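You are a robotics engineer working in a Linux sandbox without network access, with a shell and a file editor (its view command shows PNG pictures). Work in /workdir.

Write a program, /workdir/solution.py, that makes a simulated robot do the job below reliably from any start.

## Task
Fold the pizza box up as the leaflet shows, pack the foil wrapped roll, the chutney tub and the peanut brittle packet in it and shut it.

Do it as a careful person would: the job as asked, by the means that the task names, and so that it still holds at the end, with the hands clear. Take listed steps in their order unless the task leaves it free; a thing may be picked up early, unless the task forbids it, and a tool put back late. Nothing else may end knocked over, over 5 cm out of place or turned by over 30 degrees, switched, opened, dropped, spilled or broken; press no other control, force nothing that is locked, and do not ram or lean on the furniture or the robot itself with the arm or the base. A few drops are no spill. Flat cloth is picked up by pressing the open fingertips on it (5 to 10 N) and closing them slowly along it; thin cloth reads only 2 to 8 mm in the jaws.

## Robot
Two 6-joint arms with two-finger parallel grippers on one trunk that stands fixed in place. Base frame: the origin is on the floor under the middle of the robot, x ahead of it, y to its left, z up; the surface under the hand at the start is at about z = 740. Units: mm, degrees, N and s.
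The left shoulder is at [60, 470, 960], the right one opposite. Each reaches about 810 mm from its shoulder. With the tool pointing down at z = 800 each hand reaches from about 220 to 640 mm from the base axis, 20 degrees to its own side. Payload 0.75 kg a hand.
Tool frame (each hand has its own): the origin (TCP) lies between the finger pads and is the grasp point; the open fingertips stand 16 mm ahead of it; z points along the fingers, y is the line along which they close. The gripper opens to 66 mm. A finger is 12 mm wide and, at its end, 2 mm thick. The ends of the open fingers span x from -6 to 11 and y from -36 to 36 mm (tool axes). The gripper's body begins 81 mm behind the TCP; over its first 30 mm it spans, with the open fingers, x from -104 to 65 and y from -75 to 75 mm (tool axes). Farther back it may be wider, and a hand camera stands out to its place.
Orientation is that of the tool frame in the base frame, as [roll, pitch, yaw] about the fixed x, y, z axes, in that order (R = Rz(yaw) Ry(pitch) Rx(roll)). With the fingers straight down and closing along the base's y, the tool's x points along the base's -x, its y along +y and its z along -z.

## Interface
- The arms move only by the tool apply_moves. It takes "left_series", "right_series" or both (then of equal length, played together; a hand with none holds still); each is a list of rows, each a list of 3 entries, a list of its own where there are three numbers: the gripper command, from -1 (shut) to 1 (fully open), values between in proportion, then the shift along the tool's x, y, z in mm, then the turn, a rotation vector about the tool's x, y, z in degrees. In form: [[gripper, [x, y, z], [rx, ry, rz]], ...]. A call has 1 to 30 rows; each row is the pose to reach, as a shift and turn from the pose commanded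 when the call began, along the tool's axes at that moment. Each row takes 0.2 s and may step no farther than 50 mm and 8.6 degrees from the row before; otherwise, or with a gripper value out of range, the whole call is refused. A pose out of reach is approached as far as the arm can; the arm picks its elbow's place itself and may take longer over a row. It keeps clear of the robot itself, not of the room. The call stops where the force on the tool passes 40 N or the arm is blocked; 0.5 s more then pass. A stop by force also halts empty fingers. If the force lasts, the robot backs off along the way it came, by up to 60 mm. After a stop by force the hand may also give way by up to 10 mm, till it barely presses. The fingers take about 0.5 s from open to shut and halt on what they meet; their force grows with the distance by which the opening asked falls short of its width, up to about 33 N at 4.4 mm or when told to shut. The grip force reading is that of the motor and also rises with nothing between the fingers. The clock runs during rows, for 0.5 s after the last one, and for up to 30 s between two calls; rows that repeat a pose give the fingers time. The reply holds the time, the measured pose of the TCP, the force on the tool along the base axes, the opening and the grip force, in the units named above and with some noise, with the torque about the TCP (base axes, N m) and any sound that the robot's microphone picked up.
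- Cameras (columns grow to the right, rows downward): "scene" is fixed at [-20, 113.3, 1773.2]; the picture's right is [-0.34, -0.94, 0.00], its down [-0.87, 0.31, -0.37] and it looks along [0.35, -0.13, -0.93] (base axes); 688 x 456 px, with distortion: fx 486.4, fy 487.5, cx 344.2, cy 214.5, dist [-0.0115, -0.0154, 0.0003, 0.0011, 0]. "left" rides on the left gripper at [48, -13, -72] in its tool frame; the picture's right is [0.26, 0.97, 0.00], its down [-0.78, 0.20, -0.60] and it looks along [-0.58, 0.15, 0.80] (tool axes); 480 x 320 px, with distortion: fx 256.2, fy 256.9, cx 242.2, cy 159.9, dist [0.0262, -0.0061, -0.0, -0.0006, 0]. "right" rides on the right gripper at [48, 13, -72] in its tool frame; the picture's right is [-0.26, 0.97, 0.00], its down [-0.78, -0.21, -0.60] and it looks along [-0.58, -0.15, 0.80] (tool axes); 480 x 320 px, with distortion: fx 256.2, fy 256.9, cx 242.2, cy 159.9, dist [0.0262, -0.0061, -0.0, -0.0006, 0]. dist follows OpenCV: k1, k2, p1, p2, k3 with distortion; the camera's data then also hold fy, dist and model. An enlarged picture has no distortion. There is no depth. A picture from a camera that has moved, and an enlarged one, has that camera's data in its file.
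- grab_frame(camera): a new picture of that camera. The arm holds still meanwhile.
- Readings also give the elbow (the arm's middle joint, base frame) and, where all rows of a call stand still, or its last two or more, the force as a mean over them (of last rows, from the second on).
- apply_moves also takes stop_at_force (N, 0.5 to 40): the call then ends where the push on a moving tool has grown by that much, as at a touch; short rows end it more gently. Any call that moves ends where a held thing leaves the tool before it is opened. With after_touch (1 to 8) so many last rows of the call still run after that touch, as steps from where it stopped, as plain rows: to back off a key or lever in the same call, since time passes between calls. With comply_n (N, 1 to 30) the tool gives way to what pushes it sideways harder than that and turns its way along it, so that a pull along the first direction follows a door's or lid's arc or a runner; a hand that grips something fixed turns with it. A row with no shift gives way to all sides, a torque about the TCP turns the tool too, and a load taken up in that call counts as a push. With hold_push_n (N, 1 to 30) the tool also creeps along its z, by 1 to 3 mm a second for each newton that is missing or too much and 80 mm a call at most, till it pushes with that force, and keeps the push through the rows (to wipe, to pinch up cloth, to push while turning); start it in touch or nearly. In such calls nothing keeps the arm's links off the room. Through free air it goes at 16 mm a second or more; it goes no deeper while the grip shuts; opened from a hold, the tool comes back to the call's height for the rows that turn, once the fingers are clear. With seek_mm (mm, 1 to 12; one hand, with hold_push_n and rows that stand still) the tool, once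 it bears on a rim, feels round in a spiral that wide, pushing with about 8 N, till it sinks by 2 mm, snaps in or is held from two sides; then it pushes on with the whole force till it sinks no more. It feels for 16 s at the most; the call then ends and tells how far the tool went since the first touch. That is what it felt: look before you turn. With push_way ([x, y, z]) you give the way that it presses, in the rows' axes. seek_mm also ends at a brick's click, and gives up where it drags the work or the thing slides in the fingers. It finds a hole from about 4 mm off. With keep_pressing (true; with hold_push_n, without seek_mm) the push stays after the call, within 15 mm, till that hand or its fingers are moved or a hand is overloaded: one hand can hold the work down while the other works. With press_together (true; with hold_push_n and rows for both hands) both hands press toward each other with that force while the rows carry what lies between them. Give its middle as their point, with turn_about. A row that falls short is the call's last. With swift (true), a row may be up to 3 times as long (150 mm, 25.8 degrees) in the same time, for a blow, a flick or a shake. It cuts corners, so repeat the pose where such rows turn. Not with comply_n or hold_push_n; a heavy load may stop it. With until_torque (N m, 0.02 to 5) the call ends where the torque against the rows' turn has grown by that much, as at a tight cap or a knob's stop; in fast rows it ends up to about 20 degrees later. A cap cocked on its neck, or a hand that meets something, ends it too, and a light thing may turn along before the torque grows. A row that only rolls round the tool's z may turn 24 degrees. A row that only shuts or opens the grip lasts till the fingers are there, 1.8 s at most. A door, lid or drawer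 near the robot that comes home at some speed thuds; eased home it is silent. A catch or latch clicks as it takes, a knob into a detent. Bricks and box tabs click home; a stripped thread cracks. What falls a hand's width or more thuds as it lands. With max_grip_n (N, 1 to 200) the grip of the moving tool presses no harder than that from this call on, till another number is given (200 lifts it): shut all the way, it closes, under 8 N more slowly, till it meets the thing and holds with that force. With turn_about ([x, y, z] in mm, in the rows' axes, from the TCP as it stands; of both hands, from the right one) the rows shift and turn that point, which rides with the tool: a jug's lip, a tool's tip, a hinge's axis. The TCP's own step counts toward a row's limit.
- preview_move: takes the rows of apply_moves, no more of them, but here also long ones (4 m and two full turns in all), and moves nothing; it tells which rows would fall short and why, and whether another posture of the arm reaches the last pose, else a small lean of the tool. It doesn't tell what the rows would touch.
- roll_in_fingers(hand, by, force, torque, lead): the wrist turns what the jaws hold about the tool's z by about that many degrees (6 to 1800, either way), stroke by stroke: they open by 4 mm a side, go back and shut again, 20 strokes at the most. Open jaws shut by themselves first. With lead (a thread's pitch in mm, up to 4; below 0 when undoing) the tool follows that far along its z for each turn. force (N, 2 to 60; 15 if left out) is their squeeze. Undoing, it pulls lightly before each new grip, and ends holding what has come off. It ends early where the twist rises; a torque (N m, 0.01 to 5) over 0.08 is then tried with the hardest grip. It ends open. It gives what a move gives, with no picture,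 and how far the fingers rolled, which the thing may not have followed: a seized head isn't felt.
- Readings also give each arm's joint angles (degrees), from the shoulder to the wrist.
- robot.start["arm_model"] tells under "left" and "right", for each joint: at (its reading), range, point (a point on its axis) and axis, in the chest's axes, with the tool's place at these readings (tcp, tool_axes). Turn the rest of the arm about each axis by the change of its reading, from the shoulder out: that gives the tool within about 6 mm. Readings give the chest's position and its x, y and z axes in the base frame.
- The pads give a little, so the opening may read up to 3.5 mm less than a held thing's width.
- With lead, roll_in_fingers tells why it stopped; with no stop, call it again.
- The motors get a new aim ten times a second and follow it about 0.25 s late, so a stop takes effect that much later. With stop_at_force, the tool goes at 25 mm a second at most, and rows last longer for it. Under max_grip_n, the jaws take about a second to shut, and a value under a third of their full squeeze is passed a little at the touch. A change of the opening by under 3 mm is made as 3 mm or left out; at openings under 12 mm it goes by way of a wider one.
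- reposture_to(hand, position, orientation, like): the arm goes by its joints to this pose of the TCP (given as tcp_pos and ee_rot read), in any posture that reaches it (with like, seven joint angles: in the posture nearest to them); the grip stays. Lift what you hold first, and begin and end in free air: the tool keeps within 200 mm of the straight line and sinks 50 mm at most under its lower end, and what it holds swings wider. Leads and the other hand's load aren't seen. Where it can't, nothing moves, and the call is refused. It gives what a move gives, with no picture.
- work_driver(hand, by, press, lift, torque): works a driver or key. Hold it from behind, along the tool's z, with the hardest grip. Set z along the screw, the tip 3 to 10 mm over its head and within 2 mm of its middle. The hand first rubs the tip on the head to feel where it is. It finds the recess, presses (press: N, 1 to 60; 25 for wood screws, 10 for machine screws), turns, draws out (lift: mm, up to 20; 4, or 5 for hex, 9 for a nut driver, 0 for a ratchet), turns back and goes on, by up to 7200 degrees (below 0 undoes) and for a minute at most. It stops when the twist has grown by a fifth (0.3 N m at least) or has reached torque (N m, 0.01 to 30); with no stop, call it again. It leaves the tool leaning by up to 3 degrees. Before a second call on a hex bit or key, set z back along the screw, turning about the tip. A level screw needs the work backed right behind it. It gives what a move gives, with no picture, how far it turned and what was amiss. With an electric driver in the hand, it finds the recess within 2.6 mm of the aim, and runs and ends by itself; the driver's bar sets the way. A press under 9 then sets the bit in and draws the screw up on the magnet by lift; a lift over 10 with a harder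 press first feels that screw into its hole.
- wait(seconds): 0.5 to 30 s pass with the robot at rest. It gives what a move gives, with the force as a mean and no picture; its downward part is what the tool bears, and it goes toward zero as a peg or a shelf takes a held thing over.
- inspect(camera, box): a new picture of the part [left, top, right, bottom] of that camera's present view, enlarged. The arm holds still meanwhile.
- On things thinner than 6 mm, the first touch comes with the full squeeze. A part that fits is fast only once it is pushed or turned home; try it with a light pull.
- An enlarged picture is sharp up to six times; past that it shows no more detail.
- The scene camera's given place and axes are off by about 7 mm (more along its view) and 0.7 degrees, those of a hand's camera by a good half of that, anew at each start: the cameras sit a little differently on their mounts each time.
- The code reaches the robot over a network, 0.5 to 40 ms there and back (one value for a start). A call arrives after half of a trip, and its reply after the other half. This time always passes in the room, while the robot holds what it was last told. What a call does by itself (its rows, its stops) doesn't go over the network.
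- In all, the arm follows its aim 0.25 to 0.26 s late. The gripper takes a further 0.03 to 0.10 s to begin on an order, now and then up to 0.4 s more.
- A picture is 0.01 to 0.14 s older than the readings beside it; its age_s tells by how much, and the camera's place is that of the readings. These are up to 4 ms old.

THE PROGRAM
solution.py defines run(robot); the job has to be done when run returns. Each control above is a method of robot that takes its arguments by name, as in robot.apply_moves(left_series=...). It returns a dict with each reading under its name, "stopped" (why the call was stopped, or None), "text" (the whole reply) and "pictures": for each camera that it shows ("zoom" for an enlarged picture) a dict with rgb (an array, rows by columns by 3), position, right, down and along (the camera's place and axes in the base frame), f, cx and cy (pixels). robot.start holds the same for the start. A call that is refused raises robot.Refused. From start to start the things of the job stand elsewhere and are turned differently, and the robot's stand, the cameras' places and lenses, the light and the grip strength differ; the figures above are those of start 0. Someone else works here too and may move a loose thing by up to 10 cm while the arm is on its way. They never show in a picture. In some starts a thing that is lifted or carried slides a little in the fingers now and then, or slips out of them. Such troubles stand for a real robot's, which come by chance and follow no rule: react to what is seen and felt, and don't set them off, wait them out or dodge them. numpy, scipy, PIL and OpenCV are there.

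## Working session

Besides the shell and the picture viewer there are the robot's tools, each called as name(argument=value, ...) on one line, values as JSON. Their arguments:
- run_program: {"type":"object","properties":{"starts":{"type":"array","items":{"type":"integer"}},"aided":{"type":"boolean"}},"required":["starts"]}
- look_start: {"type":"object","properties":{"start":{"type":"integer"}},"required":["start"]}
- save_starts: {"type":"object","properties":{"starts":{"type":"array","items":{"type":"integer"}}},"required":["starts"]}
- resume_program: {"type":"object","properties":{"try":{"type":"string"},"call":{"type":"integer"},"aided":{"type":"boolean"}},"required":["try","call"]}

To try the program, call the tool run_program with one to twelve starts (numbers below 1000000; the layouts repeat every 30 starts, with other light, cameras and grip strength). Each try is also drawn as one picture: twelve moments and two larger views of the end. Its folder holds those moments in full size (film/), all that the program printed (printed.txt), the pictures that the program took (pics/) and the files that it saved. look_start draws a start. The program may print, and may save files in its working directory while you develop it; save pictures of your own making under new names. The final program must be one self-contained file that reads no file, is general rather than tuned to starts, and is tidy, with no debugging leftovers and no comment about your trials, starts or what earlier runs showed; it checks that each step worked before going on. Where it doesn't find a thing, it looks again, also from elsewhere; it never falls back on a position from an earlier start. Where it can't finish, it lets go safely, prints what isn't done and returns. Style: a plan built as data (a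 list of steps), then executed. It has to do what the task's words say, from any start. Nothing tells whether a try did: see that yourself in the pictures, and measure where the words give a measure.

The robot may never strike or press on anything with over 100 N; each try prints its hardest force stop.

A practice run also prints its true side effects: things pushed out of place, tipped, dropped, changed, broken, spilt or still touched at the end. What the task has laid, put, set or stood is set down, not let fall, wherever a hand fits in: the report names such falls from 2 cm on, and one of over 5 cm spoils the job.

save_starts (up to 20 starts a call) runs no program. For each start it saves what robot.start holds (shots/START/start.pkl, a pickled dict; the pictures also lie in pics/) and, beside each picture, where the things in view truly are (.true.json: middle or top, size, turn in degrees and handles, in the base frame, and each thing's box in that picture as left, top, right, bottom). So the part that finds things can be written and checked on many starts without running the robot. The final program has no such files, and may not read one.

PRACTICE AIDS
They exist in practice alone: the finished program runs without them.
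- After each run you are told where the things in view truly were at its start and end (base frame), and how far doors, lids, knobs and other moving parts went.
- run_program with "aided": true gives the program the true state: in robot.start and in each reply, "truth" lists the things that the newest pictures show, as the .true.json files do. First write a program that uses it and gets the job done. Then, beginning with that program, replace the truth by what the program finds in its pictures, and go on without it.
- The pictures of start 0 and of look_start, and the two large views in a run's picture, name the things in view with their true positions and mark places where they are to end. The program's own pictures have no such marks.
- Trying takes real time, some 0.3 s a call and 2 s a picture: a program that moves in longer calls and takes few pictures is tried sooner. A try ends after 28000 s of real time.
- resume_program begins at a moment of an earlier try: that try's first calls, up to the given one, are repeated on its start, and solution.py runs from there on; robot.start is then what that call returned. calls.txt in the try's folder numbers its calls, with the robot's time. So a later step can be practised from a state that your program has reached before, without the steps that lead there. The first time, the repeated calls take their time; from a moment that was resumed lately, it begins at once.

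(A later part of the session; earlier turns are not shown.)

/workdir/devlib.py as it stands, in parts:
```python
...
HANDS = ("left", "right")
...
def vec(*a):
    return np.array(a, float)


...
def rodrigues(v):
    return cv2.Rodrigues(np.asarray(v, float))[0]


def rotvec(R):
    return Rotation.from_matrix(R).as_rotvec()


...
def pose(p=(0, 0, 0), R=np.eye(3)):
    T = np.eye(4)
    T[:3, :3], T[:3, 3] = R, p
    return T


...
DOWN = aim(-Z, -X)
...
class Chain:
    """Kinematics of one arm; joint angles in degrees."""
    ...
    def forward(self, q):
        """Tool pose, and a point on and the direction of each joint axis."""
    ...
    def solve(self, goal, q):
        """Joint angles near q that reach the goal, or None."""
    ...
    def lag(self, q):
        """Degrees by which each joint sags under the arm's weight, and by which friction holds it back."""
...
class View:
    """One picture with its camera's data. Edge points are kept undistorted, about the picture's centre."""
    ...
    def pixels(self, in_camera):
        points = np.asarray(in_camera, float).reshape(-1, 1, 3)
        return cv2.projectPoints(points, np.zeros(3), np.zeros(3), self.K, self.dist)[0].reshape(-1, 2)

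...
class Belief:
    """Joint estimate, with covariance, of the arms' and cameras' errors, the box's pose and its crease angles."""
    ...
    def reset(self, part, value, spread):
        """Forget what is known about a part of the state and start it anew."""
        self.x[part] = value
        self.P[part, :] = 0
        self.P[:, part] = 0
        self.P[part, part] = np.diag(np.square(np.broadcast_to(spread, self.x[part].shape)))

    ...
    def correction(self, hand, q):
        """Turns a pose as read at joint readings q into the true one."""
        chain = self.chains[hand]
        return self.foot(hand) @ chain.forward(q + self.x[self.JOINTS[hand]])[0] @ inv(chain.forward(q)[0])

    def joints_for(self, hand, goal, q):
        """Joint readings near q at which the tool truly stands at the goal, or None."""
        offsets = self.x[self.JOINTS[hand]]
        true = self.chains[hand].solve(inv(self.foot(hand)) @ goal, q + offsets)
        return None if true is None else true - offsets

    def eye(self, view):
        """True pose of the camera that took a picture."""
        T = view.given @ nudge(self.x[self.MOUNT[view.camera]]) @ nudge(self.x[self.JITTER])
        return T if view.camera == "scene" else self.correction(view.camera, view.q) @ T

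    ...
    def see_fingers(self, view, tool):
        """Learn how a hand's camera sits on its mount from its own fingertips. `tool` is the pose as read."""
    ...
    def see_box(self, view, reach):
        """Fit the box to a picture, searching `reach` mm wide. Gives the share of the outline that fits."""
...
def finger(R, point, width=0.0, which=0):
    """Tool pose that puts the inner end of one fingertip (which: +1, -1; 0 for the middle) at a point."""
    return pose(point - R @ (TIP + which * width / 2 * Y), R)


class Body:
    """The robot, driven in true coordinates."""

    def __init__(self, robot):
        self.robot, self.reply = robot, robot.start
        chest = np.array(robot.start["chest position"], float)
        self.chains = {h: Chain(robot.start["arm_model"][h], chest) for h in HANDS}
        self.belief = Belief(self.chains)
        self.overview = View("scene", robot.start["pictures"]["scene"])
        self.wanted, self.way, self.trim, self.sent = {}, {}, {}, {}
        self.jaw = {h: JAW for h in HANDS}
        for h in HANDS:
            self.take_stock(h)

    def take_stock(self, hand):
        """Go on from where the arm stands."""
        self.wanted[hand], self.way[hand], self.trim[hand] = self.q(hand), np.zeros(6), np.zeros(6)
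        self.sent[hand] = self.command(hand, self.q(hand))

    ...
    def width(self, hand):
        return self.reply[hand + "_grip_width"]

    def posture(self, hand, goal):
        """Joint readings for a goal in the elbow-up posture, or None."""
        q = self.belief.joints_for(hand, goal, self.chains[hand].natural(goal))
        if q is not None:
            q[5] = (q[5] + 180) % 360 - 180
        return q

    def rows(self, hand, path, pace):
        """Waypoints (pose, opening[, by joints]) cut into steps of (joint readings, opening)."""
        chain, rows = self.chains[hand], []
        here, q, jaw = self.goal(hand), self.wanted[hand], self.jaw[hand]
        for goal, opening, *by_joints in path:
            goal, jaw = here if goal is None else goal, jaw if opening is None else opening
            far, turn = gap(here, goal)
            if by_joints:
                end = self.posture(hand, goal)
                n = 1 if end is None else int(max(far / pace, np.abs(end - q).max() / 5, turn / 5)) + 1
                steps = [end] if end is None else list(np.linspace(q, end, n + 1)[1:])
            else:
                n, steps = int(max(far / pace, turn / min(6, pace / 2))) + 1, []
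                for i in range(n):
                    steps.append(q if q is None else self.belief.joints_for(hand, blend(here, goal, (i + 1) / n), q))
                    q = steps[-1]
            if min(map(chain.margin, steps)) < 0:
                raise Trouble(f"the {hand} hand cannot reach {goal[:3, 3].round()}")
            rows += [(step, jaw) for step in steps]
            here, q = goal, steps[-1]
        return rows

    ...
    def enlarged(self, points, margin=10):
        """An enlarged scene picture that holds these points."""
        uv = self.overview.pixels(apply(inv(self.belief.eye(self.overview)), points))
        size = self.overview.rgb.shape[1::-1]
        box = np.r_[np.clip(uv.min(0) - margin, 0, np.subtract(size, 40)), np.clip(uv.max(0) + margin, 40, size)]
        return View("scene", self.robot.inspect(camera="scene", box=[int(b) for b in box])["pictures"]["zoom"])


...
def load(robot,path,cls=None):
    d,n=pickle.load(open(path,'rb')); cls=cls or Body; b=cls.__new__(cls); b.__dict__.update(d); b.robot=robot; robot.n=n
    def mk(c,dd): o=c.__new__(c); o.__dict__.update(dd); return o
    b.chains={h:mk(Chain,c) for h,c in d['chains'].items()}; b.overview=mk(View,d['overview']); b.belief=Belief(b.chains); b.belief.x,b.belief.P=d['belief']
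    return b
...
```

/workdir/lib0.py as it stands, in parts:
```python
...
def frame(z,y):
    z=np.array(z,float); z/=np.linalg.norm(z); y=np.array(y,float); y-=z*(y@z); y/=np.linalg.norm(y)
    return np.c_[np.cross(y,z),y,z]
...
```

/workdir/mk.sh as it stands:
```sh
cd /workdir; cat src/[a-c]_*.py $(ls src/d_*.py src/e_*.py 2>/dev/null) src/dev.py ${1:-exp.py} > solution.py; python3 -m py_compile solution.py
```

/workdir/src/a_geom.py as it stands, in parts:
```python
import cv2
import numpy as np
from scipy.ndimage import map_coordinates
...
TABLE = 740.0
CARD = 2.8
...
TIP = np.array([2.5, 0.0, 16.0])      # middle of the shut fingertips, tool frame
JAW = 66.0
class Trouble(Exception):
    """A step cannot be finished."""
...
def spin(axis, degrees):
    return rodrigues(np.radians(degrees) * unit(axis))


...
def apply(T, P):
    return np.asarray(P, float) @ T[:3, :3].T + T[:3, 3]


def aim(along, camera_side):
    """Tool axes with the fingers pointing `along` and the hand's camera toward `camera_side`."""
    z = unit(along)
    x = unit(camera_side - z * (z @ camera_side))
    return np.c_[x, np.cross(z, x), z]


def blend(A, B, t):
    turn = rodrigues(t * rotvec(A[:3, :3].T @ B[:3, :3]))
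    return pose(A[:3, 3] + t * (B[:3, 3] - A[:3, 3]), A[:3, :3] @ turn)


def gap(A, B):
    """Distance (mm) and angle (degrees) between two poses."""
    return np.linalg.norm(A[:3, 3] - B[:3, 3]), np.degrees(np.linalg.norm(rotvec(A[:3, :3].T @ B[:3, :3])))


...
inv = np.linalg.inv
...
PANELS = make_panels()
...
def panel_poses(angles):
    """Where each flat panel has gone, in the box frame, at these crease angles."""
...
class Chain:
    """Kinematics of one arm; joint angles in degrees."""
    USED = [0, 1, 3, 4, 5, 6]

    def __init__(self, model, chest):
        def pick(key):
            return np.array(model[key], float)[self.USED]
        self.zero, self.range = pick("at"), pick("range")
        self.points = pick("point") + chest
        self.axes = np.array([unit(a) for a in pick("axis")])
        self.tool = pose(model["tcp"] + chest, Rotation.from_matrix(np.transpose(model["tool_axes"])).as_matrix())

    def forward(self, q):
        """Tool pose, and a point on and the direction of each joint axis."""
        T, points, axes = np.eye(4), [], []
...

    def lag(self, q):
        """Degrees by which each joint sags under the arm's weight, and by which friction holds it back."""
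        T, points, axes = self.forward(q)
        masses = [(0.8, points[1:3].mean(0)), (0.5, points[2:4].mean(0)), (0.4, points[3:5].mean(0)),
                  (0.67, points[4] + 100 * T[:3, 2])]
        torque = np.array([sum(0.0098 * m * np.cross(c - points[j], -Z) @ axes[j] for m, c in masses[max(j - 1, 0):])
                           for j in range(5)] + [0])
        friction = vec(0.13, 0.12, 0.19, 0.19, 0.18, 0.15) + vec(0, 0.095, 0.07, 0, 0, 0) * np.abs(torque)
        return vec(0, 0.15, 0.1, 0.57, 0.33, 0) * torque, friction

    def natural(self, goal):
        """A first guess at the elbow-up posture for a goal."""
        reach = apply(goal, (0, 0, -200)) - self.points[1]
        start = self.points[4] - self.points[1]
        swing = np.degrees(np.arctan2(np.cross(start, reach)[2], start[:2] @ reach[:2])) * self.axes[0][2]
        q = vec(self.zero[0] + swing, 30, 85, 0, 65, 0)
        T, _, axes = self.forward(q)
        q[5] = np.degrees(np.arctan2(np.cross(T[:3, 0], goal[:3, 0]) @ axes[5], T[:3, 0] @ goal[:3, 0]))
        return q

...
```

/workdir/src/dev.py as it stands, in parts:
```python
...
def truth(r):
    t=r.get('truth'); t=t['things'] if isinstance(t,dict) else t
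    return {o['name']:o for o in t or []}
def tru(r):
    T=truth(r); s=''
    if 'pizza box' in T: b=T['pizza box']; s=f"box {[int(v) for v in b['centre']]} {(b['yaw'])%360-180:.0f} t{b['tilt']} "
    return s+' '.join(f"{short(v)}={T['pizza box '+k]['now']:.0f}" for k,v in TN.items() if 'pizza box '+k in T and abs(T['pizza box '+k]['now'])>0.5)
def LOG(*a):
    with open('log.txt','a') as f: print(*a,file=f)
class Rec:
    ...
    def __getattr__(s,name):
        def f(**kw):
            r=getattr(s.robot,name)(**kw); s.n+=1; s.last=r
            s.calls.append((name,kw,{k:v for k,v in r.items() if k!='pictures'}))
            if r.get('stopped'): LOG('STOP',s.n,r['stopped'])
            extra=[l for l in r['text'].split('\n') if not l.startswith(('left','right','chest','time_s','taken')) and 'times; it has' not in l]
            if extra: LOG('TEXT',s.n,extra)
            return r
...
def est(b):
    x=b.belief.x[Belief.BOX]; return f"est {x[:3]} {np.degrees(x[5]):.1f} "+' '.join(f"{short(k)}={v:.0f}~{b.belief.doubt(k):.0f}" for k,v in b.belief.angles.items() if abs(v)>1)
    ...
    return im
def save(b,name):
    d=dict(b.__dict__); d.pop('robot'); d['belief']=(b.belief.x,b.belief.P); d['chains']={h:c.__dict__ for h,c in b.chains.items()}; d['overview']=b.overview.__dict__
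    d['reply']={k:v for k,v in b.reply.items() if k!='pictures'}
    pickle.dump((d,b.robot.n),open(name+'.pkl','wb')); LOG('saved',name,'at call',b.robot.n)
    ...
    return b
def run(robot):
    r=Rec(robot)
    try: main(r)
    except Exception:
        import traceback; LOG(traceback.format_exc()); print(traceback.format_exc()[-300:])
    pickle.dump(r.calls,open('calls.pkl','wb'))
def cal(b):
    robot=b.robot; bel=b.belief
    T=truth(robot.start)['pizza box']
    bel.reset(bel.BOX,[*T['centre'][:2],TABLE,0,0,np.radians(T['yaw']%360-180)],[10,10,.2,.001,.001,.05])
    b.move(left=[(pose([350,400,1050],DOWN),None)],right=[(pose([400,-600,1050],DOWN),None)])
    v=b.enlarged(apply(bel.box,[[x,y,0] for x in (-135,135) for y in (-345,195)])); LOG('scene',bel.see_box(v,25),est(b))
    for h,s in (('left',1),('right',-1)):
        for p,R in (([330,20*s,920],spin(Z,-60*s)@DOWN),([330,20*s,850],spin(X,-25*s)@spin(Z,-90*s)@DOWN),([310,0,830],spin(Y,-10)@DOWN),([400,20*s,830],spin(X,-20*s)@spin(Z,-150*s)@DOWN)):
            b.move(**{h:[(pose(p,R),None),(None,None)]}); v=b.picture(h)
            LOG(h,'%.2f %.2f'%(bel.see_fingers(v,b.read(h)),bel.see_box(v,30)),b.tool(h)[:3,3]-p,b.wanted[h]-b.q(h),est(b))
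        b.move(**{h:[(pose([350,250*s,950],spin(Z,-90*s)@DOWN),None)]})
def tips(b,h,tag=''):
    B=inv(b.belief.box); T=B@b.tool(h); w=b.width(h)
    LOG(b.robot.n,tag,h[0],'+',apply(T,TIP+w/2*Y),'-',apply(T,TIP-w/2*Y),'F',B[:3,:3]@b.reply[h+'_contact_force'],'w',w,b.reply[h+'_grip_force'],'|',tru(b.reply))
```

View /workdir/tmp/a.png

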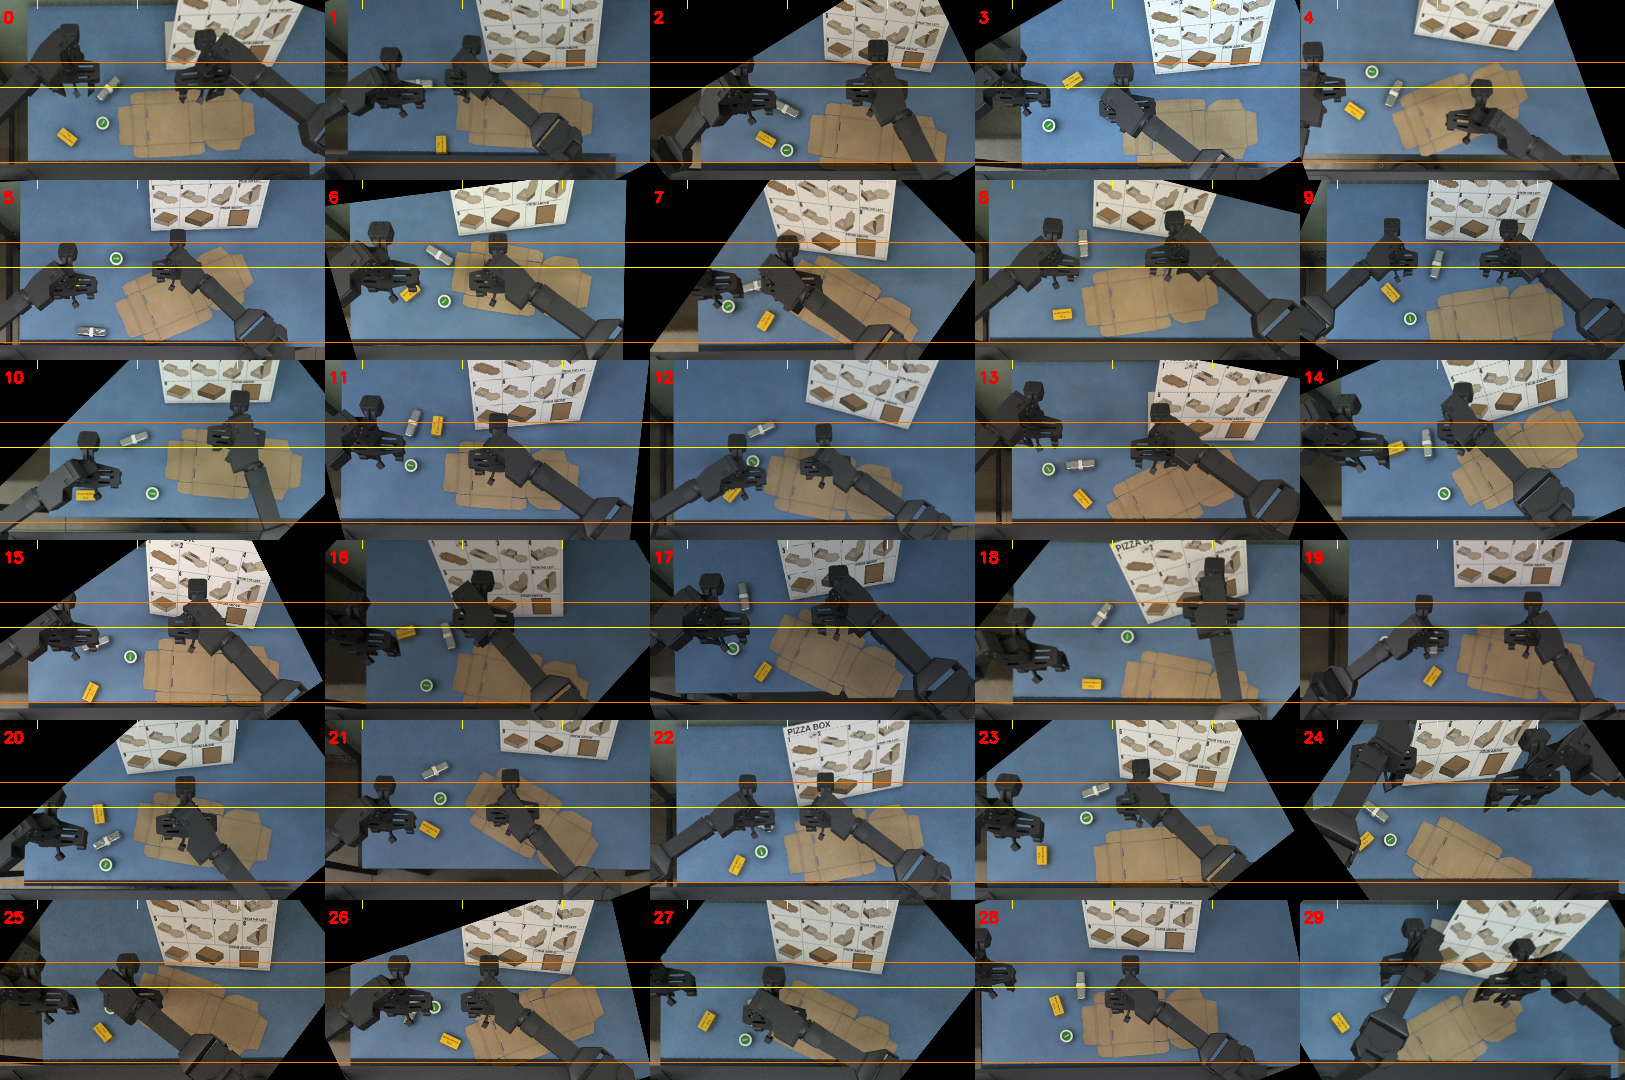

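```bash
cd /workdir && cat > tmp/stiff.py <<'E'
import sys,glob; sys.path.insert(0,'/workdir')
from devlib import *
np.set_printoptions(precision=3)
def rd(r,h): return pose(r[h+'_tcp_pos'],Rotation.from_euler('xyz',r[h+'_ee_rot'],degrees=True).as_matrix())
for d,pre in (('runs/011_start4',None),('runs/011_start21',None),('runs/012_start28',None),('runs/014_start28',('runs/012_start28',24))):
    C=pickle.load(open(d+'/calls.pkl','rb'))
    if pre: C=pickle.load(open(pre[0]+'/calls.pkl','rb'))[:pre[1]]+C
    st=pickle.load(open('shots/%s/start.pkl'%d.split('start')[1],'rb'))
    for h in HANDS if '011' in d else ['right']:
        K=Chain(st['arm_model'][h],vec(0,0,960)); q=np.array(st[h+'_joint angles'])[Chain.USED]; S=K.forward(q-K.lag(q)[0])[0]
        print('  start rot err',np.degrees(rotvec(S[:3,:3]@DOWN.T))); S[:3,:3]=DOWN; E=[];TQ=[];G=[]
        for n,kw,r in C:
            if n!='apply_moves' or h+'_series' not in kw: continue
            row=kw[h+'_series'][-1]; S=S@pose(row[1],rodrigues(np.radians(row[2])))
            q=np.array(r[h+'_joint angles'])[Chain.USED]; T,P,A=K.forward(q)
            F=np.array(r[h+'_contact_force']); M=np.array(r[h+'_wrist_torque'])
            TQ.append(np.cross(A,(T[:3,3]-P)/1000)@F+A@M); E.append(K.solve(S,q)-q); G.append(K.lag(q)[0])
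        E,TQ,G=map(np.array,(E,TQ,G)); out=[]
        for j in range(6):
            Am=np.c_[TQ[:,j],G[:,j],np.ones(len(E))]; x=np.linalg.lstsq(Am,E[:,j],rcond=None)[0]; out.append([*x,np.std(E[:,j]-Am@x),TQ[:,j].std()])
        print(d,h); print(np.array(out).T)
E
python3 tmp/stiff.py
```

```text
  start rot err [ 0.08  -0.199 -0.16 ]
runs/011_start4 left
[[-0.024 -0.271 -0.137 -0.215 -0.001 -0.72 ]
 [ 0.     0.792 -2.06  -1.186 -1.247  0.   ]
 [ 0.038 -1.691  0.266  0.067  0.108  0.085]
 [ 0.162  0.531  0.279  0.231  0.24   0.274]
 [ 0.662  1.392  2.558  0.316  1.594  0.053]]
  start rot err [ 0.558 -0.176  0.378]
runs/011_start4 right
[[-0.115 -0.245 -0.121 -0.434 -0.022 -1.572]
 [ 0.     0.721 -4.661  0.872  2.96   0.   ]
 [ 0.202 -2.14   1.154 -0.393  0.364  0.983]
 [ 0.225  0.566  0.335  0.422  0.42   0.543]
 [ 0.591  1.368  2.747  0.305  1.707  0.062]]
  start rot err [-0.27  -0.133 -0.164]
runs/011_start21 left
[[-0.052 -0.307 -0.15  -0.09   0.005 -0.453]
 [ 0.     0.659 -3.059 -1.165  0.538  0.   ]
 [-0.062 -1.67   0.67  -0.248  0.222  0.308]
 [ 0.171  0.514  0.325  0.287  0.261  0.315]
 [ 0.578  1.426  2.34   0.307  1.536  0.062]]
  start rot err [ 0.277 -0.215  0.153]
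runs/011_start21 right
[[-0.038 -0.36  -0.139 -0.478  0.031 -0.084]
 [ 0.     0.226 -2.817 -0.622 -0.341  0.   ]
 [ 0.105 -1.119  0.523 -0.099  0.131  0.31 ]
 [ 0.194  0.547  0.272  0.292  0.275  0.35 ]
 [ 0.504  1.199  2.221  0.234  1.491  0.067]]
  start rot err [ 0.203 -0.209  0.25 ]
runs/012_start28 right
[[-0.062 -0.116 -0.192  0.634  0.05  -2.707]
 [ 0.    -0.661 -4.354  2.178  0.907  0.   ]
 [ 0.012 -0.608  1.282 -0.095 -0.021  0.27 ]
 [ 0.181  0.799  0.401  0.285  0.642  0.362]
 [ 0.765  2.469  3.4    0.187  2.403  0.055]]
  start rot err [ 0.203 -0.209  0.25 ]
runs/014_start28 right
[[-0.332 -0.033 -0.17   0.591 -0.023  4.16 ]
 [ 0.     0.954 -4.305  4.619  0.272  0.   ]
 [ 0.205 -1.974  1.255  0.01   0.073  0.195]
 [ 0.296  0.58   0.451  0.382  0.519  0.54 ]
 [ 0.545  3.113  3.877  0.267  2.462  0.045]]
```

```bash
cd /workdir && python3 - <<'E'
s=open('src/a_geom.py').read()
a=s.index('    def lag(self, q):'); e=s.index('    def natural(self')
s=s[:a]+'''    def lag(self, q, push):
        """Degrees by which each joint gives under the arm's weight and a push (N) of the fingertips,
        and by which friction holds it back."""
        T, points, axes = self.forward(q)
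        loads = [(points[1:3].mean(0), -7.8 * Z), (points[2:4].mean(0), -4.9 * Z), (points[3:5].mean(0), -3.9 * Z),
                 (points[4] + 100 * T[:3, 2], -6.6 * Z), (apply(T, TIP), -push)]
        torque = vec(*(sum(np.cross(at - points[j], force) @ axes[j] for at, force in loads[max(j - 1, 0):]) / 1000
                       for j in range(6)))
        return self.GIVE * torque, self.FRICTION + self.FRICTION_PER_LOAD * np.abs(torque)

'''+s[e:]
s=s.replace('''    USED = [0, 1, 3, 4, 5, 6]
''','''    USED = [0, 1, 3, 4, 5, 6]
    GIVE = vec(0.2, 0.15, 0.1, 0.57, 0.33, 0.5)             # degrees per N m
    FRICTION = vec(0.13, 0.12, 0.19, 0.19, 0.18, 0.15)      # degrees
    FRICTION_PER_LOAD = vec(0, 0.095, 0.07, 0, 0, 0)
''')
s=s.replace("import cv2\n","from collections import namedtuple\n\nimport cv2\n",1)
open('src/a_geom.py','w').write(s)
E
cat > src/c_motion.py <<'E'

# ---------------------------------------------------------------- the robot

# A waypoint: tool pose, jaw opening, push of the fingertips (N); None keeps what was.
To = namedtuple("To", "pose jaw push by_joints", defaults=(None, None, None, False))
FREE = np.zeros(3)


def finger(R, point, width=0.0, which=0):
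    """Tool pose that puts the inner end of one fingertip (which: +1, -1; 0 for the middle) at a point."""
    return pose(point - R @ (TIP + which * width / 2 * Y), R)


class Arm:
    """What one arm has been told."""

    def __init__(self, chain, q):
        self.chain, self.jaw = chain, JAW
        self.restart(q)

    def restart(self, q):
        """Go on from where the arm stands."""
        self.wanted, self.push, self.way, self.trim = q, FREE, np.zeros(6), np.zeros(6)
        self.aim = q - self.chain.lag(q, FREE)[0]
        self.sent = self.chain.forward(self.aim)[0]

    def command(self, q, push):
        """The pose to ask for so that the joints come to q in spite of load and friction."""
        give, friction = self.chain.lag(q, push)
        self.way = np.clip(self.way + (q - give - self.aim) / 0.15, -1, 1)
        self.wanted, self.push, self.aim = q, push, q - give
        return self.chain.forward(self.aim + friction * self.way + self.trim)[0]


class Body:
    """The robot, driven in true coordinates."""

    def __init__(self, robot):
        self.robot, self.reply = robot, robot.start
        chest = np.array(robot.start["chest position"], float)
        self.chains = {h: Chain(robot.start["arm_model"][h], chest) for h in HANDS}
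        self.arms = {h: Arm(self.chains[h], self.q(h)) for h in HANDS}
        for arm in self.arms.values():
            if gap(arm.sent, pose(R=DOWN))[1] < 1.5:
                arm.sent[:3, :3] = DOWN
        self.belief = Belief(self.chains)
        self.overview = View("scene", robot.start["pictures"]["scene"])

    def q(self, hand):
        return np.array(self.reply[hand + "_joint angles"], float)[Chain.USED]

    def read(self, hand):
        R = Rotation.from_euler("xyz", self.reply[hand + "_ee_rot"], degrees=True).as_matrix()
        return pose(self.reply[hand + "_tcp_pos"], R)

    def tool(self, hand):
        return self.belief.correction(hand, self.q(hand)) @ self.read(hand)

    def goal(self, hand):
        q = self.arms[hand].wanted
        return self.belief.correction(hand, q) @ self.chains[hand].forward(q)[0]

    def width(self, hand):
        return self.reply[hand + "_grip_width"]

    def posture(self, hand, goal):
        """Joint readings for a goal in the elbow-up posture, or None."""
        q = self.belief.joints_for(hand, goal, self.chains[hand].natural(goal))
        if q is not None:
            q[5] = (q[5] + 180) % 360 - 180
        return q

    def rows(self, hand, path, pace):
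        """Waypoints cut into steps of (joint readings, opening, push)."""
        arm, rows = self.arms[hand], []
        here, q, jaw, push = self.goal(hand), arm.wanted, arm.jaw, arm.push
        for to in path:
            goal, jaw, new_push = (old if new is None else new for old, new in zip((here, jaw, push), to))
            far, turn = gap(here, goal)
            far = max(far, np.linalg.norm(new_push - push))
            if to.by_joints:
                end = self.posture(hand, goal)
                n = 1 if end is None else int(max(far / pace, np.abs(end - q).max() / 5, turn / 5)) + 1
                steps = [end] if end is None else list(np.linspace(q, end, n + 1)[1:])
            else:
                n, steps = int(max(far / pace, turn / min(6, pace / 2))) + 1, []
                for i in range(n):
                    steps.append(q if q is None else self.belief.joints_for(hand, blend(here, goal, (i + 1) / n), q))
                    q = steps[-1]
            if min(map(arm.chain.margin, steps)) < 0:
                raise Trouble(f"the {hand} hand cannot reach {goal[:3, 3].round()}")
            rows += [(step, jaw, push + (new_push - push) * (i + 1) / n) for i, step in enumerate(steps)]
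            here, q, push = goal, steps[-1], new_push
        return rows

    def move(self, paths, pace=30.0, **options):
        """Run the hands' waypoints together. False if the robot stopped."""
        plans = {h: self.rows(h, path, pace) for h, path in paths.items()}
        count = max(map(len, plans.values()))
        for first in range(0, count, 30):
            series = {}
            for h, rows in plans.items():
                arm, series[h + "_series"] = self.arms[h], []
                back = inv(arm.sent)
                for i in range(first, min(first + 30, count)):
                    q, arm.jaw, push = rows[min(i, len(rows) - 1)]
                    arm.sent = arm.command(q, push)
                    step = back @ arm.sent
                    turn = np.degrees(rotvec(step[:3, :3]))
                    series[h + "_series"].append([2 * arm.jaw / JAW - 1, step[:3, 3].tolist(), turn.tolist()])
            self.reply = self.robot.apply_moves(**series, **options)
            if self.reply["stopped"]:
                for h in plans:
                    self.arms[h].restart(self.q(h))
                return False
        return True

    def go(self, hand, *path, **options):
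        return self.move({hand: path}, **options)

    def settle(self, hand, within=1.2):
        """Work against friction until the hand stands at its goal."""
        arm = self.arms[hand]
        for _ in range(5):
            if np.linalg.norm(apply(self.tool(hand), TIP) - apply(self.goal(hand), TIP)) < within:
                break
            miss = np.clip(arm.wanted - self.q(hand), -1.5, 1.5)
            arm.trim = arm.trim + 0.8 * miss
            arm.way = np.where(np.abs(miss) > 0.15, np.sign(miss), arm.way)
            self.go(hand, To())

    def picture(self, camera):
        view = View(camera, self.robot.grab_frame(camera=camera)["pictures"][camera])
        if camera != "scene":
            view.q, view.width = self.q(camera), self.width(camera)
        return view

    def enlarged(self, points, margin=10):
        """An enlarged scene picture that holds these points."""
        uv = self.overview.pixels(apply(inv(self.belief.eye(self.overview)), points))
        size = self.overview.rgb.shape[1::-1]
        box = np.r_[np.clip(uv.min(0) - margin, 0, np.subtract(size, 40)), np.clip(uv.max(0) + margin, 40, size)]
        return View("scene", self.robot.inspect(camera="scene", box=[int(b) for b in box])["pictures"]["zoom"])
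E
python3 - <<'E'
s=open('/workdir/src/dev.py').read()
a=s.index('def save(b,name):'); e=s.index('def run(robot):')
s=s[:a]+'''def pack_(o):
    if type(o).__name__ in KL: return ('@',type(o).__name__,pack_({k:v for k,v in o.__dict__.items() if k!='robot'}))
    if isinstance(o,dict): return {k:pack_(v) for k,v in o.items() if k!='pictures'}
    return o
def unpack_(o):
    if isinstance(o,tuple) and len(o)==3 and isinstance(o[0],str) and o[0]=='@': c=globals()[o[1]]; x=c.__new__(c); x.__dict__.update(unpack_(o[2])); return x
    if isinstance(o,dict): return {k:unpack_(v) for k,v in o.items()}
    return o
KL=('Body','Folder','Packer','Arm','Chain','Belief','View')
def save(b,name):
    pickle.dump((pack_(b),b.robot.n),open(name+'.pkl','wb')); LOG('saved',name,'at call',b.robot.n)
def load(robot,path,cls=None):
    d,n=pickle.load(open('/workdir/runs/'+path+'.pkl','rb')); b=unpack_(d); b.robot=robot; robot.n=n
    if cls: b.__class__=cls
    return b
'''+s[e:]
a=s.index('def cal(b):'); e=s.index('def tips(')
s=s[:a]+'''def cal(b):
    robot=b.robot; bel=b.belief
    T=truth(robot.start)['pizza box']
    bel.reset(bel.BOX,[*T['centre'][:2],TABLE,0,0,np.radians(T['yaw']%360-180)],[10,10,.2,.001,.001,.05])
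    b.move(dict(left=[To(pose([350,400,1050],DOWN))],right=[To(pose([400,-600,1050],DOWN))]))
    v=b.enlarged(apply(bel.box,[[x,y,0] for x in (-135,135) for y in (-345,195)])); LOG('scene',bel.see_box(v,25),est(b))
    for h,s in (('left',1),('right',-1)):
        for p,R in (([330,20*s,920],spin(Z,-60*s)@DOWN),([330,20*s,850],spin(X,-25*s)@spin(Z,-90*s)@DOWN),([310,0,830],spin(Y,-10)@DOWN),([400,20*s,830],spin(X,-20*s)@spin(Z,-150*s)@DOWN)):
            b.go(h,To(pose(p,R)),To()); v=b.picture(h)
            LOG(h,'%.2f %.2f'%(bel.see_fingers(v,b.read(h)),bel.see_box(v,30)),b.tool(h)[:3,3]-p,b.arms[h].wanted-b.q(h),est(b))
        b.go(h,To(pose([350,250*s,950],spin(Z,-90*s)@DOWN)))
'''+s[e:]
s=s.replace("LOG(b.robot.n,tag,h[0],'+',apply(T,TIP+w/2*Y),'-',apply(T,TIP-w/2*Y),'F',B[:3,:3]@b.reply[h+'_contact_force'],'w',w,b.reply[h+'_grip_force'],'|',tru(b.reply))",
"LOG(b.robot.n,tag,h[0],apply(T,TIP+w/2*Y),apply(T,TIP-w/2*Y),'e',apply(T,TIP)-apply(B@b.goal(h),TIP),'w',w,b.reply[h+'_grip_force'],'|',tru(b.reply))")
open('/workdir/src/dev.py','w').write(s)
E
cat > src/d_fold.py <<'E'

# ---------------------------------------------------------------- folding

def on_arc(angle, radius, station=0.0):
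    """Point on a panel folded by this angle, in its crease's frame."""
    return vec(station, radius * np.cos(np.radians(angle)), radius * np.sin(np.radians(angle)))


class Folder(Body):
    def crease(self, name, angles=None):
        """Frame of a crease: x along it, y out to the unfolded panel's edge, z the way the panel rises."""
        parent, point, axis, _ = PANELS[name]
        local = pose(vec(*point, CARD / 2), np.c_[axis, np.cross(Z, axis), Z])
        return self.belief.box @ panel_poses(angles or self.belief.angles)[parent] @ local

    def lift_edge(self, hand, name, station, length, camera_side, lean=0.0, rise=52.0):
        """Prise a flat panel off the table: one fingertip stands by its crease, the other rolls its edge up."""
        F = self.crease(name)
        R = spin(Y, lean) @ aim(-Z, X * np.sign(F[:3, 0] @ camera_side))
        inner = -np.sign(R[1, 1])

        def at(tilt, height, width, out=-5.0):
            return F @ finger(spin(X, tilt) @ R, vec(station, out, height + CARD / 2), width, inner)

        wide = min(JAW, length + 12)
        self.go(hand, To(at(-4, 70, wide), wide, by_joints=True), To(at(-4, 8, wide)))
        self.settle(hand)
        tips(self, hand, 'above')
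        self.go(hand, To(at(-4, 0, wide)), To(push=-12 * Z), pace=6)
        tips(self, hand, 'press')
        self.go(hand, To(at(-4, 0, length + 5), length + 5), To(), To(jaw=0), pace=6, max_grip_n=10)
        tips(self, hand, 'shut')
        width = self.width(hand)
        for tilt in (10, 30, rise):
            self.go(hand, To(at(tilt, 0, width, length - width)), pace=8)
            tips(self, hand, tilt)
        self.go(hand, To(at(rise, 4, wide, length - width - 4), wide, FREE), To(), To(at(rise, 40, wide, -25)), To(at(0, 70, wide)), max_grip_n=200)
        tips(self, hand, 'off')
E
cat > exp.py <<'E'
def main(robot):
    b=Folder(robot); cal(b); bel=b.belief
    b.picture('scene'); save(b,'cal')
    b.lift_edge('right','far side',40,50.5,-Y)
    save(b,'far')
    b.lift_edge('right','near side',-20,50.5,-Y)
    b.picture('right'); b.picture('scene'); tips(b,'right')
    save(b,'near')
E
sh mk.sh
```

```text
(no output)
```

run_program(starts=[28], aided=true)

```text
start 28: the program ran to its end; ended at 86 s after 44 calls; force stops 0; side effects: none; picture: runs/015_start28/film.png
truly, at the start (base frame, mm): pizza box middle [367.0, -97.0, 741.0], turned -177.0 degrees; foil wrapped roll middle [512.0, 101.0, 752.0], turned -179.0 degrees; pizza box inside top [367.0, -99.0, 743.0], turned -177.0 degrees; chutney tub middle [312.0, 158.0, 752.0], turned 116.0 degrees; peanut brittle packet middle [435.0, 197.0, 749.0], turned -162.0 degrees; pizza box right side middle [260.0, -103.0, 741.0], turned to -0.0 degrees (shut 90.0, open 0.0); pizza box back wall middle [374.0, -209.0, 741.0], turned to -0.0 degrees (shut 90.0, open 0.0); pizza box right back ear middle [267.0, -215.0, 741.0], turned to 0.0 degrees (shut 90.0, open 0.0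); pizza box front wall middle [361.0, 15.0, 741.0], turned to -0.0 degrees (shut 90.0, open 0.0); pizza box left side middle [474.0, -91.0, 741.0], turned to -0.0 degrees (shut 90.0, open 0.0); pizza box right front ear middle [254.0, 9.0, 741.0], turned to -0.0 degrees (shut 90.0, open 0.0); pizza box wall top middle [359.0, 44.0, 741.0], turned to -0.0 degrees (shut 90.0, open 0.0); pizza box left back ear middle [480.0, -202.0, 741.0], turned to 0.0 degrees (shut 90.0, open 0.0); pizza box inner wall middle [357.0, 73.0, 741.0], turned to -0.0 degrees (shut 90.0, open 0.0); pizza box lid middle [380.0, -316.0, 741.0], turned to 0.0 degrees (shut 90.0, open 0.0); pizza box left front ear middle [467.0, 22.0, 741.0], turned to -0.0 degrees (shut 90.0, open 0.0)
truly, at the end (base frame, mm): pizza box middle [368.0, -96.0, 741.0], turned -177.0 degrees; foil wrapped roll middle [512.0, 101.0, 752.0], turned -179.0 degrees; pizza box inside top [368.0, -98.0, 743.0], turned -177.0 degrees; chutney tub middle [312.0, 158.0, 752.0], turned 116.0 degrees; peanut brittle packet middle [435.0, 197.0, 749.0], turned -162.0 degrees; pizza box right side middle [261.0, -103.0, 742.0], turned to 0.1 degrees (shut 90.0, open 0.0); pizza box right back ear middle [267.0, -214.0, 742.0], turned to 0.3 degrees (shut 90.0, open 0.0); pizza box right front ear middle [254.0, 10.0, 742.0], turned to 0.4 degrees (shut 90.0, open 0.0); pizza box back wall middle [374.0, -208.0, 742.0], turned to 0.0 degrees (shut 90.0, open 0.0); pizza box front wall middle [361.0, 16.0, 742.0], turned to 0.1 degrees (shut 90.0, open 0.0); pizza box wall top middle [359.0, 45.0, 742.0], turned to -0.0 degrees (shut 90.0, open 0.0); pizza box right lid wing middle [284.0, -324.0, 742.0], turned to 0.0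 degrees (shut 90.0, open 0.0); pizza box left side middle [475.0, -90.0, 742.0], turned to 0.0 degrees (shut 90.0, open 0.0); pizza box inner wall middle [358.0, 73.0, 742.0], turned to -0.0 degrees (shut 90.0, open 0.0); pizza box lid middle [381.0, -315.0, 742.0], turned to -0.1 degrees (shut 90.0, open 0.0); pizza box left back ear middle [481.0, -202.0, 742.0], turned to 0.2 degrees (shut 90.0, open 0.0)
truly, parts that move: pizza box right side turns from 90 (shut) to 0 (open) degrees: -0 at the start, -0 to 0.1 on the way, 0.1 at the end; pizza box back wall turns from 90 (shut) to 0 (open) degrees: -0 at the start, -0 to -0 on the way, 0 at the end; pizza box right back ear turns from 90 (shut) to 0 (open) degrees: 0 at the start, 0 to 0.3 on the way, 0.3 at the end; pizza box front wall turns from 90 (shut) to 0 (open) degrees: -0 at the start, -0 to 0.1 on the way, 0.1 at the end; pizza box left side turns from 90 (shut) to 0 (open) degrees: -0 at the start, -0 to 0.5 on the way, 0 at the end; pizza box right front ear turns from 90 (shut) to 0 (open) degrees: -0 at the start, -0 to 0.4 on the way, 0.4 at the end; pizza box wall top turns from 90 (shut) to 0 (open) degrees: -0 at the start, -0 to -0 on the way, -0 at the end; pizza box left back ear turns from 90 (shut) to 0 (open) degrees: 0 at the start, 0 to 0.2 on the way, 0.2 at the end
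```

```bash
cd /workdir && cat runs/015_start28/log.txt
```

```text
scene 0.9895596913300045 est [366.8 -91.  740. ] 3.9 
left 0.99 0.92 [ 5.4  8.1 -3.7] [ 0.   0.2  0.1  0.1 -0.1  0.3] est [368.7 -91.3 740. ] 3.7 
left 0.93 0.79 [ 2.3 -1.7  2.1] [ 0.   0.1  0.1 -0.3  0.2  0.2] est [369.3 -90.9 740. ] 3.6 
left 0.58 0.87 [ 0.1 -0.3 -0.7] [ 0.1  0.  -0.3  0.1  0.5  0.2] est [368.8 -92.4 740. ] 3.6 
left 0.49 0.80 [-1.7 -0.8 -0.8] [ 0.  -0.  -0.3 -0.5  0.4  0.3] est [367.5 -92.6 740. ] 3.7 
right 0.95 0.95 [-2.7  6.2 -3.9] [-0.3 -0.1 -0.4 -0.3  0.4  0.3] est [366.7 -94.  740. ] 3.7 
right 0.97 0.65 [ 0.3  0.7 -0.7] [ 0.1 -0.2  0.2  0.3  0.   0.1] est [366.6 -94.  740. ] 3.7 
right 0.39 0.94 [-1.2  0.4 -1. ] [-0.2  0.1 -0.5  0.2  0.6 -0.1] est [367. -94. 740.] 3.7 
right 0.69 0.59 [-1.4  1.7 -1.2] [-0.1 -0.3  0.2 -0.1  0.2  0. ] est [366.5 -94.2 740. ] 3.7 
saved cal at call 21
27 above r [ 75.1 -39.   10.2] [138.  -38.8   5.8] e [-1.1  1.1 -0.6] w 63.0 0.1 | box [367, -97, 741] 3 t0 
28 press r [ 78.  -37.7   2.9] [140.9 -37.4  -1.2] e [1.8 2.5 0.3] w 63.0 0.4 | box [367, -97, 741] 3 t0 
29 shut r [ 89.6 -40.5   1.8] [124.8 -40.6  -0.5] e [ 3.  -0.5 -0.2] w 35.3 9.6 | box [359, -99, 741] 3 t0 
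30 10 r [101.4 -37.3   1.6] [122.1 -37.1   5. ] e [-2.4  2.8 -2.5] w 21.0 1.0 | box [367, -96, 741] 4 t0 
31 30 r [109.4 -40.7   2.2] [109.4 -40.7   2.2] e [-2.6 -0.7 -9.4] w 0.0 25.6 | box [374, -96, 741] 3 t0 
32 52.0 r [108.6 -40.   13.9] [108.6 -40.   13.9] e [ 1.  -0.  -2.8] w 0.0 25.9 | box [374, -97, 741] 3 t0 
33 off r [ 79.2 -43.3  74.4] [142.  -43.2  74.6] e [ 2.8 -3.2  1.7] w 62.8 0.2 | box [373, -97, 742] 3 t0 
saved far at call 33
36 above r [-139.5  -20.1    6.3] [-76.8 -19.4  10.5] e [-0.5  0.3 -0.2] w 62.8 0.0 | box [373, -97, 742] 3 t0 
37 press r [-139.5  -22.1   -1.4] [-76.8 -21.7   2.7] e [-0.5 -1.9  0.1] w 62.8 0.8 | box [373, -97, 742] 3 t0 
38 shut r [-125.6  -20.8   -1.1] [-88.7 -20.3   1.4] e [-3.  -0.5 -0.7] w 37.0 8.1 | box [373, -97, 741] 3 t0 
39 10 r [-122.5  -24.4    5.9] [-99.8 -24.4   1.9] e [ 2.1 -4.4 -2.1] w 23.1 0.4 | box [366, -99, 741] 3 t0 
40 30 r [-110.5  -24.7    8.5] [-110.5  -24.7    8.5] e [ 0.5 -4.7 -3.5] w 0.0 3.7 | box [363, -99, 741] 4 t0 
41 52.0 r [-105.   -24.    13.2] [-105.   -24.    13.2] e [ 1.4 -4.  -4.2] w 0.0 3.6 | box [363, -99, 741] 4 t0 
42 off r [-138.6  -21.2   73.1] [-76.  -20.7  72.9] e [ 0.4 -1.   0.2] w 62.6 0.1 | box [368, -96, 741] 3 t0 
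44  r [-138.6  -21.2   73.1] [-76.  -20.7  72.9] e [ 0.4 -1.   0.2] w 62.6 0.1 | box [368, -96, 741] 3 t0 
saved near at call 44
```

```bash
cd /workdir && python3 - <<'E'
s=open('src/d_fold.py').read()
a=s.index('        wide = min(JAW')
s=s[:a]+'''        def slant():
            return np.degrees(np.arcsin(-inner * self.tool(hand)[2, 1]))

        wide, snug, tilt = min(JAW, length + 12), length + 4, -2.1
        press = -18 * Z - 2 * F[:3, 1]
        self.go(hand, To(at(tilt, 70, wide), wide, by_joints=True), To(at(tilt, 8, wide)))
        self.settle(hand)
        tips(self, hand, 'above')
        self.go(hand, To(at(tilt, 0, wide)), To(push=-7 * Z), pace=6)
        for width, push in ((wide, -7 * Z), (snug, press)):
            self.go(hand, To(at(tilt, 0, width), width), To(), To(push=push), pace=6)
            tips(self, hand, 'press')
            for _ in range(3):
                if abs(slant() + 2.1) < 0.35:
                    break
                tilt -= slant() + 2.1
                self.go(hand, To(at(tilt, 0, width)))
                tips(self, hand, 'tilt')
        self.go(hand, To(jaw=0), max_grip_n=9)
        tips(self, hand, 'shut')
        width = self.width(hand)
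        for tilt in (10, 30, rise):
            self.go(hand, To(at(tilt, 0, width, length - width)), pace=8)
            tips(self, hand, tilt)
        self.go(hand, To(push=FREE), To(at(rise, 4, wide, length - width - 4), wide), To(), To(at(rise, 40, wide, -25)), To(at(0, 70, wide)), max_grip_n=200)
        tips(self, hand, 'off')
'''
open('src/d_fold.py','w').write(s)
E
cat > exp.py <<'E'
def main(robot):
    b=load(robot,'015_start28/cal'); bel=b.belief
    b.lift_edge('right','far side',40,50.5,-Y)
    save(b,'far')
    b.lift_edge('right','near side',-20,50.5,-Y)
    b.picture('right'); b.picture('scene'); tips(b,'right')
    save(b,'near')
E
sh mk.sh
```

```text
(no output)
```

resume_program(try="015_start28", call=21, aided=true)

```text
start 28: the program ran to its end; ended at 88 s after 23 calls; force stops 0; side effects: none; picture: runs/016_start28/film.png
truly, at the start (base frame, mm): pizza box middle [367.0, -97.0, 741.0], turned -177.0 degrees; foil wrapped roll middle [512.0, 101.0, 752.0], turned -179.0 degrees; pizza box inside top [367.0, -99.0, 743.0], turned -177.0 degrees; chutney tub middle [312.0, 158.0, 752.0], turned 116.0 degrees; peanut brittle packet middle [435.0, 197.0, 749.0], turned -162.0 degrees; pizza box right side middle [260.0, -103.0, 741.0], turned to -0.0 degrees (shut 90.0, open 0.0); pizza box back wall middle [374.0, -209.0, 741.0], turned to -0.0 degrees (shut 90.0, open 0.0); pizza box right back ear middle [267.0, -215.0, 741.0], turned to 0.0 degrees (shut 90.0, open 0.0); pizza box front wall middle [361.0, 15.0, 741.0], turned to -0.0 degrees (shut 90.0, open 0.0); pizza box left side middle [474.0, -91.0, 741.0], turned to -0.0 degrees (shut 90.0, open 0.0); pizza box right front ear middle [254.0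, 9.0, 741.0], turned to -0.0 degrees (shut 90.0, open 0.0); pizza box wall top middle [359.0, 44.0, 741.0], turned to -0.0 degrees (shut 90.0, open 0.0); pizza box left back ear middle [480.0, -202.0, 741.0], turned to 0.0 degrees (shut 90.0, open 0.0); pizza box inner wall middle [357.0, 73.0, 741.0], turned to -0.0 degrees (shut 90.0, open 0.0); pizza box lid middle [380.0, -316.0, 741.0], turned to 0.0 degrees (shut 90.0, open 0.0); pizza box left front ear middle [467.0, 22.0, 741.0], turned to -0.0 degrees (shut 90.0, open 0.0)
truly, at the end (base frame, mm): pizza box middle [365.0, -99.0, 741.0], turned -177.0 degrees; foil wrapped roll middle [512.0, 101.0, 752.0], turned -179.0 degrees; pizza box inside top [365.0, -101.0, 743.0], turned -177.0 degrees; chutney tub middle [312.0, 158.0, 752.0], turned 116.0 degrees; peanut brittle packet middle [435.0, 197.0, 749.0], turned -162.0 degrees; pizza box right side middle [258.0, -105.0, 742.0], turned to 0.1 degrees (shut 90.0, open 0.0); pizza box right back ear middle [265.0, -216.0, 742.0], turned to 0.0 degrees (shut 90.0, open 0.0); pizza box right front ear middle [253.0, 8.0, 742.0], turned to 0.0 degrees (shut 90.0, open 0.0); pizza box back wall middle [371.0, -211.0, 741.0], turned to 0.0 degrees (shut 90.0, open 0.0); pizza box front wall middle [359.0, 13.0, 742.0], turned to 0.1 degrees (shut 90.0, open 0.0); pizza box wall top middle [358.0, 42.0, 742.0], turned to -0.0 degrees (shut 90.0, open 0.0); pizza box right lid wing middle [281.0, -326.0, 742.0], turned to 0.0 degrees (shut 90.0, open 0.0); pizza box left side middle [472.0, -93.0, 745.0], turned to 7.8 degrees (shut 90.0, open 0.0); pizza box inner wall middle [356.0, 71.0, 742.0], turned to -0.0 degrees (shut 90.0, open 0.0); pizza box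 lid middle [377.0, -318.0, 742.0], turned to -0.0 degrees (shut 90.0, open 0.0); pizza box left back ear middle [478.0, -205.0, 745.0], turned to 0.1 degrees (shut 90.0, open 0.0)
truly, parts that move: pizza box right side turns from 90 (shut) to 0 (open) degrees: -0 at the start, -0 to 12.5 on the way, 0.1 at the end; pizza box back wall turns from 90 (shut) to 0 (open) degrees: -0 at the start, -0 to 0.1 on the way, 0 at the end; pizza box right back ear turns from 90 (shut) to 0 (open) degrees: 0 at the start, 0 to 0 on the way, 0 at the end; pizza box front wall turns from 90 (shut) to 0 (open) degrees: -0 at the start, -0 to 0.1 on the way, 0.1 at the end; pizza box left side turns from 90 (shut) to 0 (open) degrees: -0 at the start, -0 to 12.2 on the way, 7.8 at the end; pizza box right front ear turns from 90 (shut) to 0 (open) degrees: -0 at the start, -0 to -0 on the way, 0 at the end; pizza box wall top turns from 90 (shut) to 0 (open) degrees: -0 at the start, -0 to -0 on the way, -0 at the end; pizza box left back ear turns from 90 (shut) to 0 (open) degrees: 0 at the start, 0 to 0.1 on the way, 0.1 at the end
```

```bash
cd /workdir && cat runs/016_start28/log.txt
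```

```text
25 above r [ 76.8 -40.6  10.6] [139.8 -40.7   8.4] e [ 0.6 -0.7 -0.1] w 63.0 0.0 | box [367, -97, 741] 3 t0 
27 press r [ 77.1 -40.5   1.8] [140.  -40.7  -0.3] e [ 0.8 -0.6 -0.9] w 63.0 0.0 | box [367, -97, 741] 3 t0 
28 press r [ 77.6 -41.6   1.6] [132.6 -41.8  -0.5] e [ 1.4 -1.7 -1.3] w 55.0 0.4 | box [367, -98, 741] 3 t0 
29 shut r [ 78.9 -42.3   1.8] [131.1 -42.6  -0.3] e [ 1.3 -2.4 -1.1] w 52.3 5.7 | box [366, -98, 741] 3 t0 
30 10 r [ 78.9 -42.3   1.7] [130.1 -42.5  10.1] e [-0.9 -2.4 -1.4] w 51.9 9.0 | box [366, -98, 741] 3 t0 fs=12
31 30 r [ 83.2 -42.1   2.9] [113.8 -42.2  20.1] e [-3.9 -2.2 -4.4] w 35.1 0.0 | box [368, -97, 741] 3 t0 fs=8
32 52.0 r [ 90.7 -45.3  11. ] [ 90.7 -45.3  11. ] e [ -5.1  -5.3 -12.4] w 0.0 14.3 | box [370, -97, 741] 2 t0 fs=8
33 off r [ 77.3 -43.3  73.4] [140.1 -43.7  73.4] e [ 1.  -3.5  0.6] w 62.8 0.1 | box [368, -97, 741] 3 t0 fs=8
saved far at call 33
34 above r [-138.4  -19.8    8.9] [-75.6 -19.7  11.3] e [0.7 0.3 0.4] w 62.8 0.1 | box [368, -97, 741] 3 t0 fs=8
36 press r [-138.1  -20.5   -0.7] [-75.3 -20.3   1.6] e [ 1.  -0.4 -1.2] w 62.8 0.0 | box [368, -97, 741] 3 t0 fs=8
37 press r [-130.2  -21.8   -0.7] [-75.7 -21.6   1.2] e [ 0.8 -1.7 -1.6] w 54.6 0.1 | box [368, -98, 741] 3 t0 fs=8
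38 shut r [-129.8  -21.7   -0.7] [-75.7 -21.5   1.2] e [ 1.  -1.6 -1.6] w 54.2 8.1 | box [368, -98, 741] 3 t0 fs=8
39 10 r [-129.   -21.3   10.6] [-76.7 -21.3   1.8] e [ 1.6 -1.3 -1.3] w 53.1 5.0 | box [368, -98, 741] 3 t0 ns=12 fs=8
40 30 r [-108.8  -25.8   17.9] [-86.4 -25.9   5.1] e [ 3.6 -5.9 -4.9] w 25.8 0.1 | box [365, -99, 741] 3 t0 fs=8
41 52.0 r [-90.1 -25.2  18.5] [-90.1 -25.2  18.5] e [ 4.3 -5.2 -5.6] w 0.0 7.8 | box [365, -99, 741] 3 t0 fs=8
42 off r [-137.6  -19.4   74.2] [-74.8 -19.6  74.2] e [1.5 0.5 1.4] w 62.8 0.2 | box [365, -99, 741] 3 t0 fs=8
44  r [-137.6  -19.4   74.2] [-74.8 -19.6  74.2] e [1.5 0.5 1.4] w 62.8 0.2 | box [365, -99, 741] 3 t0 fs=8
saved near at call 44
```

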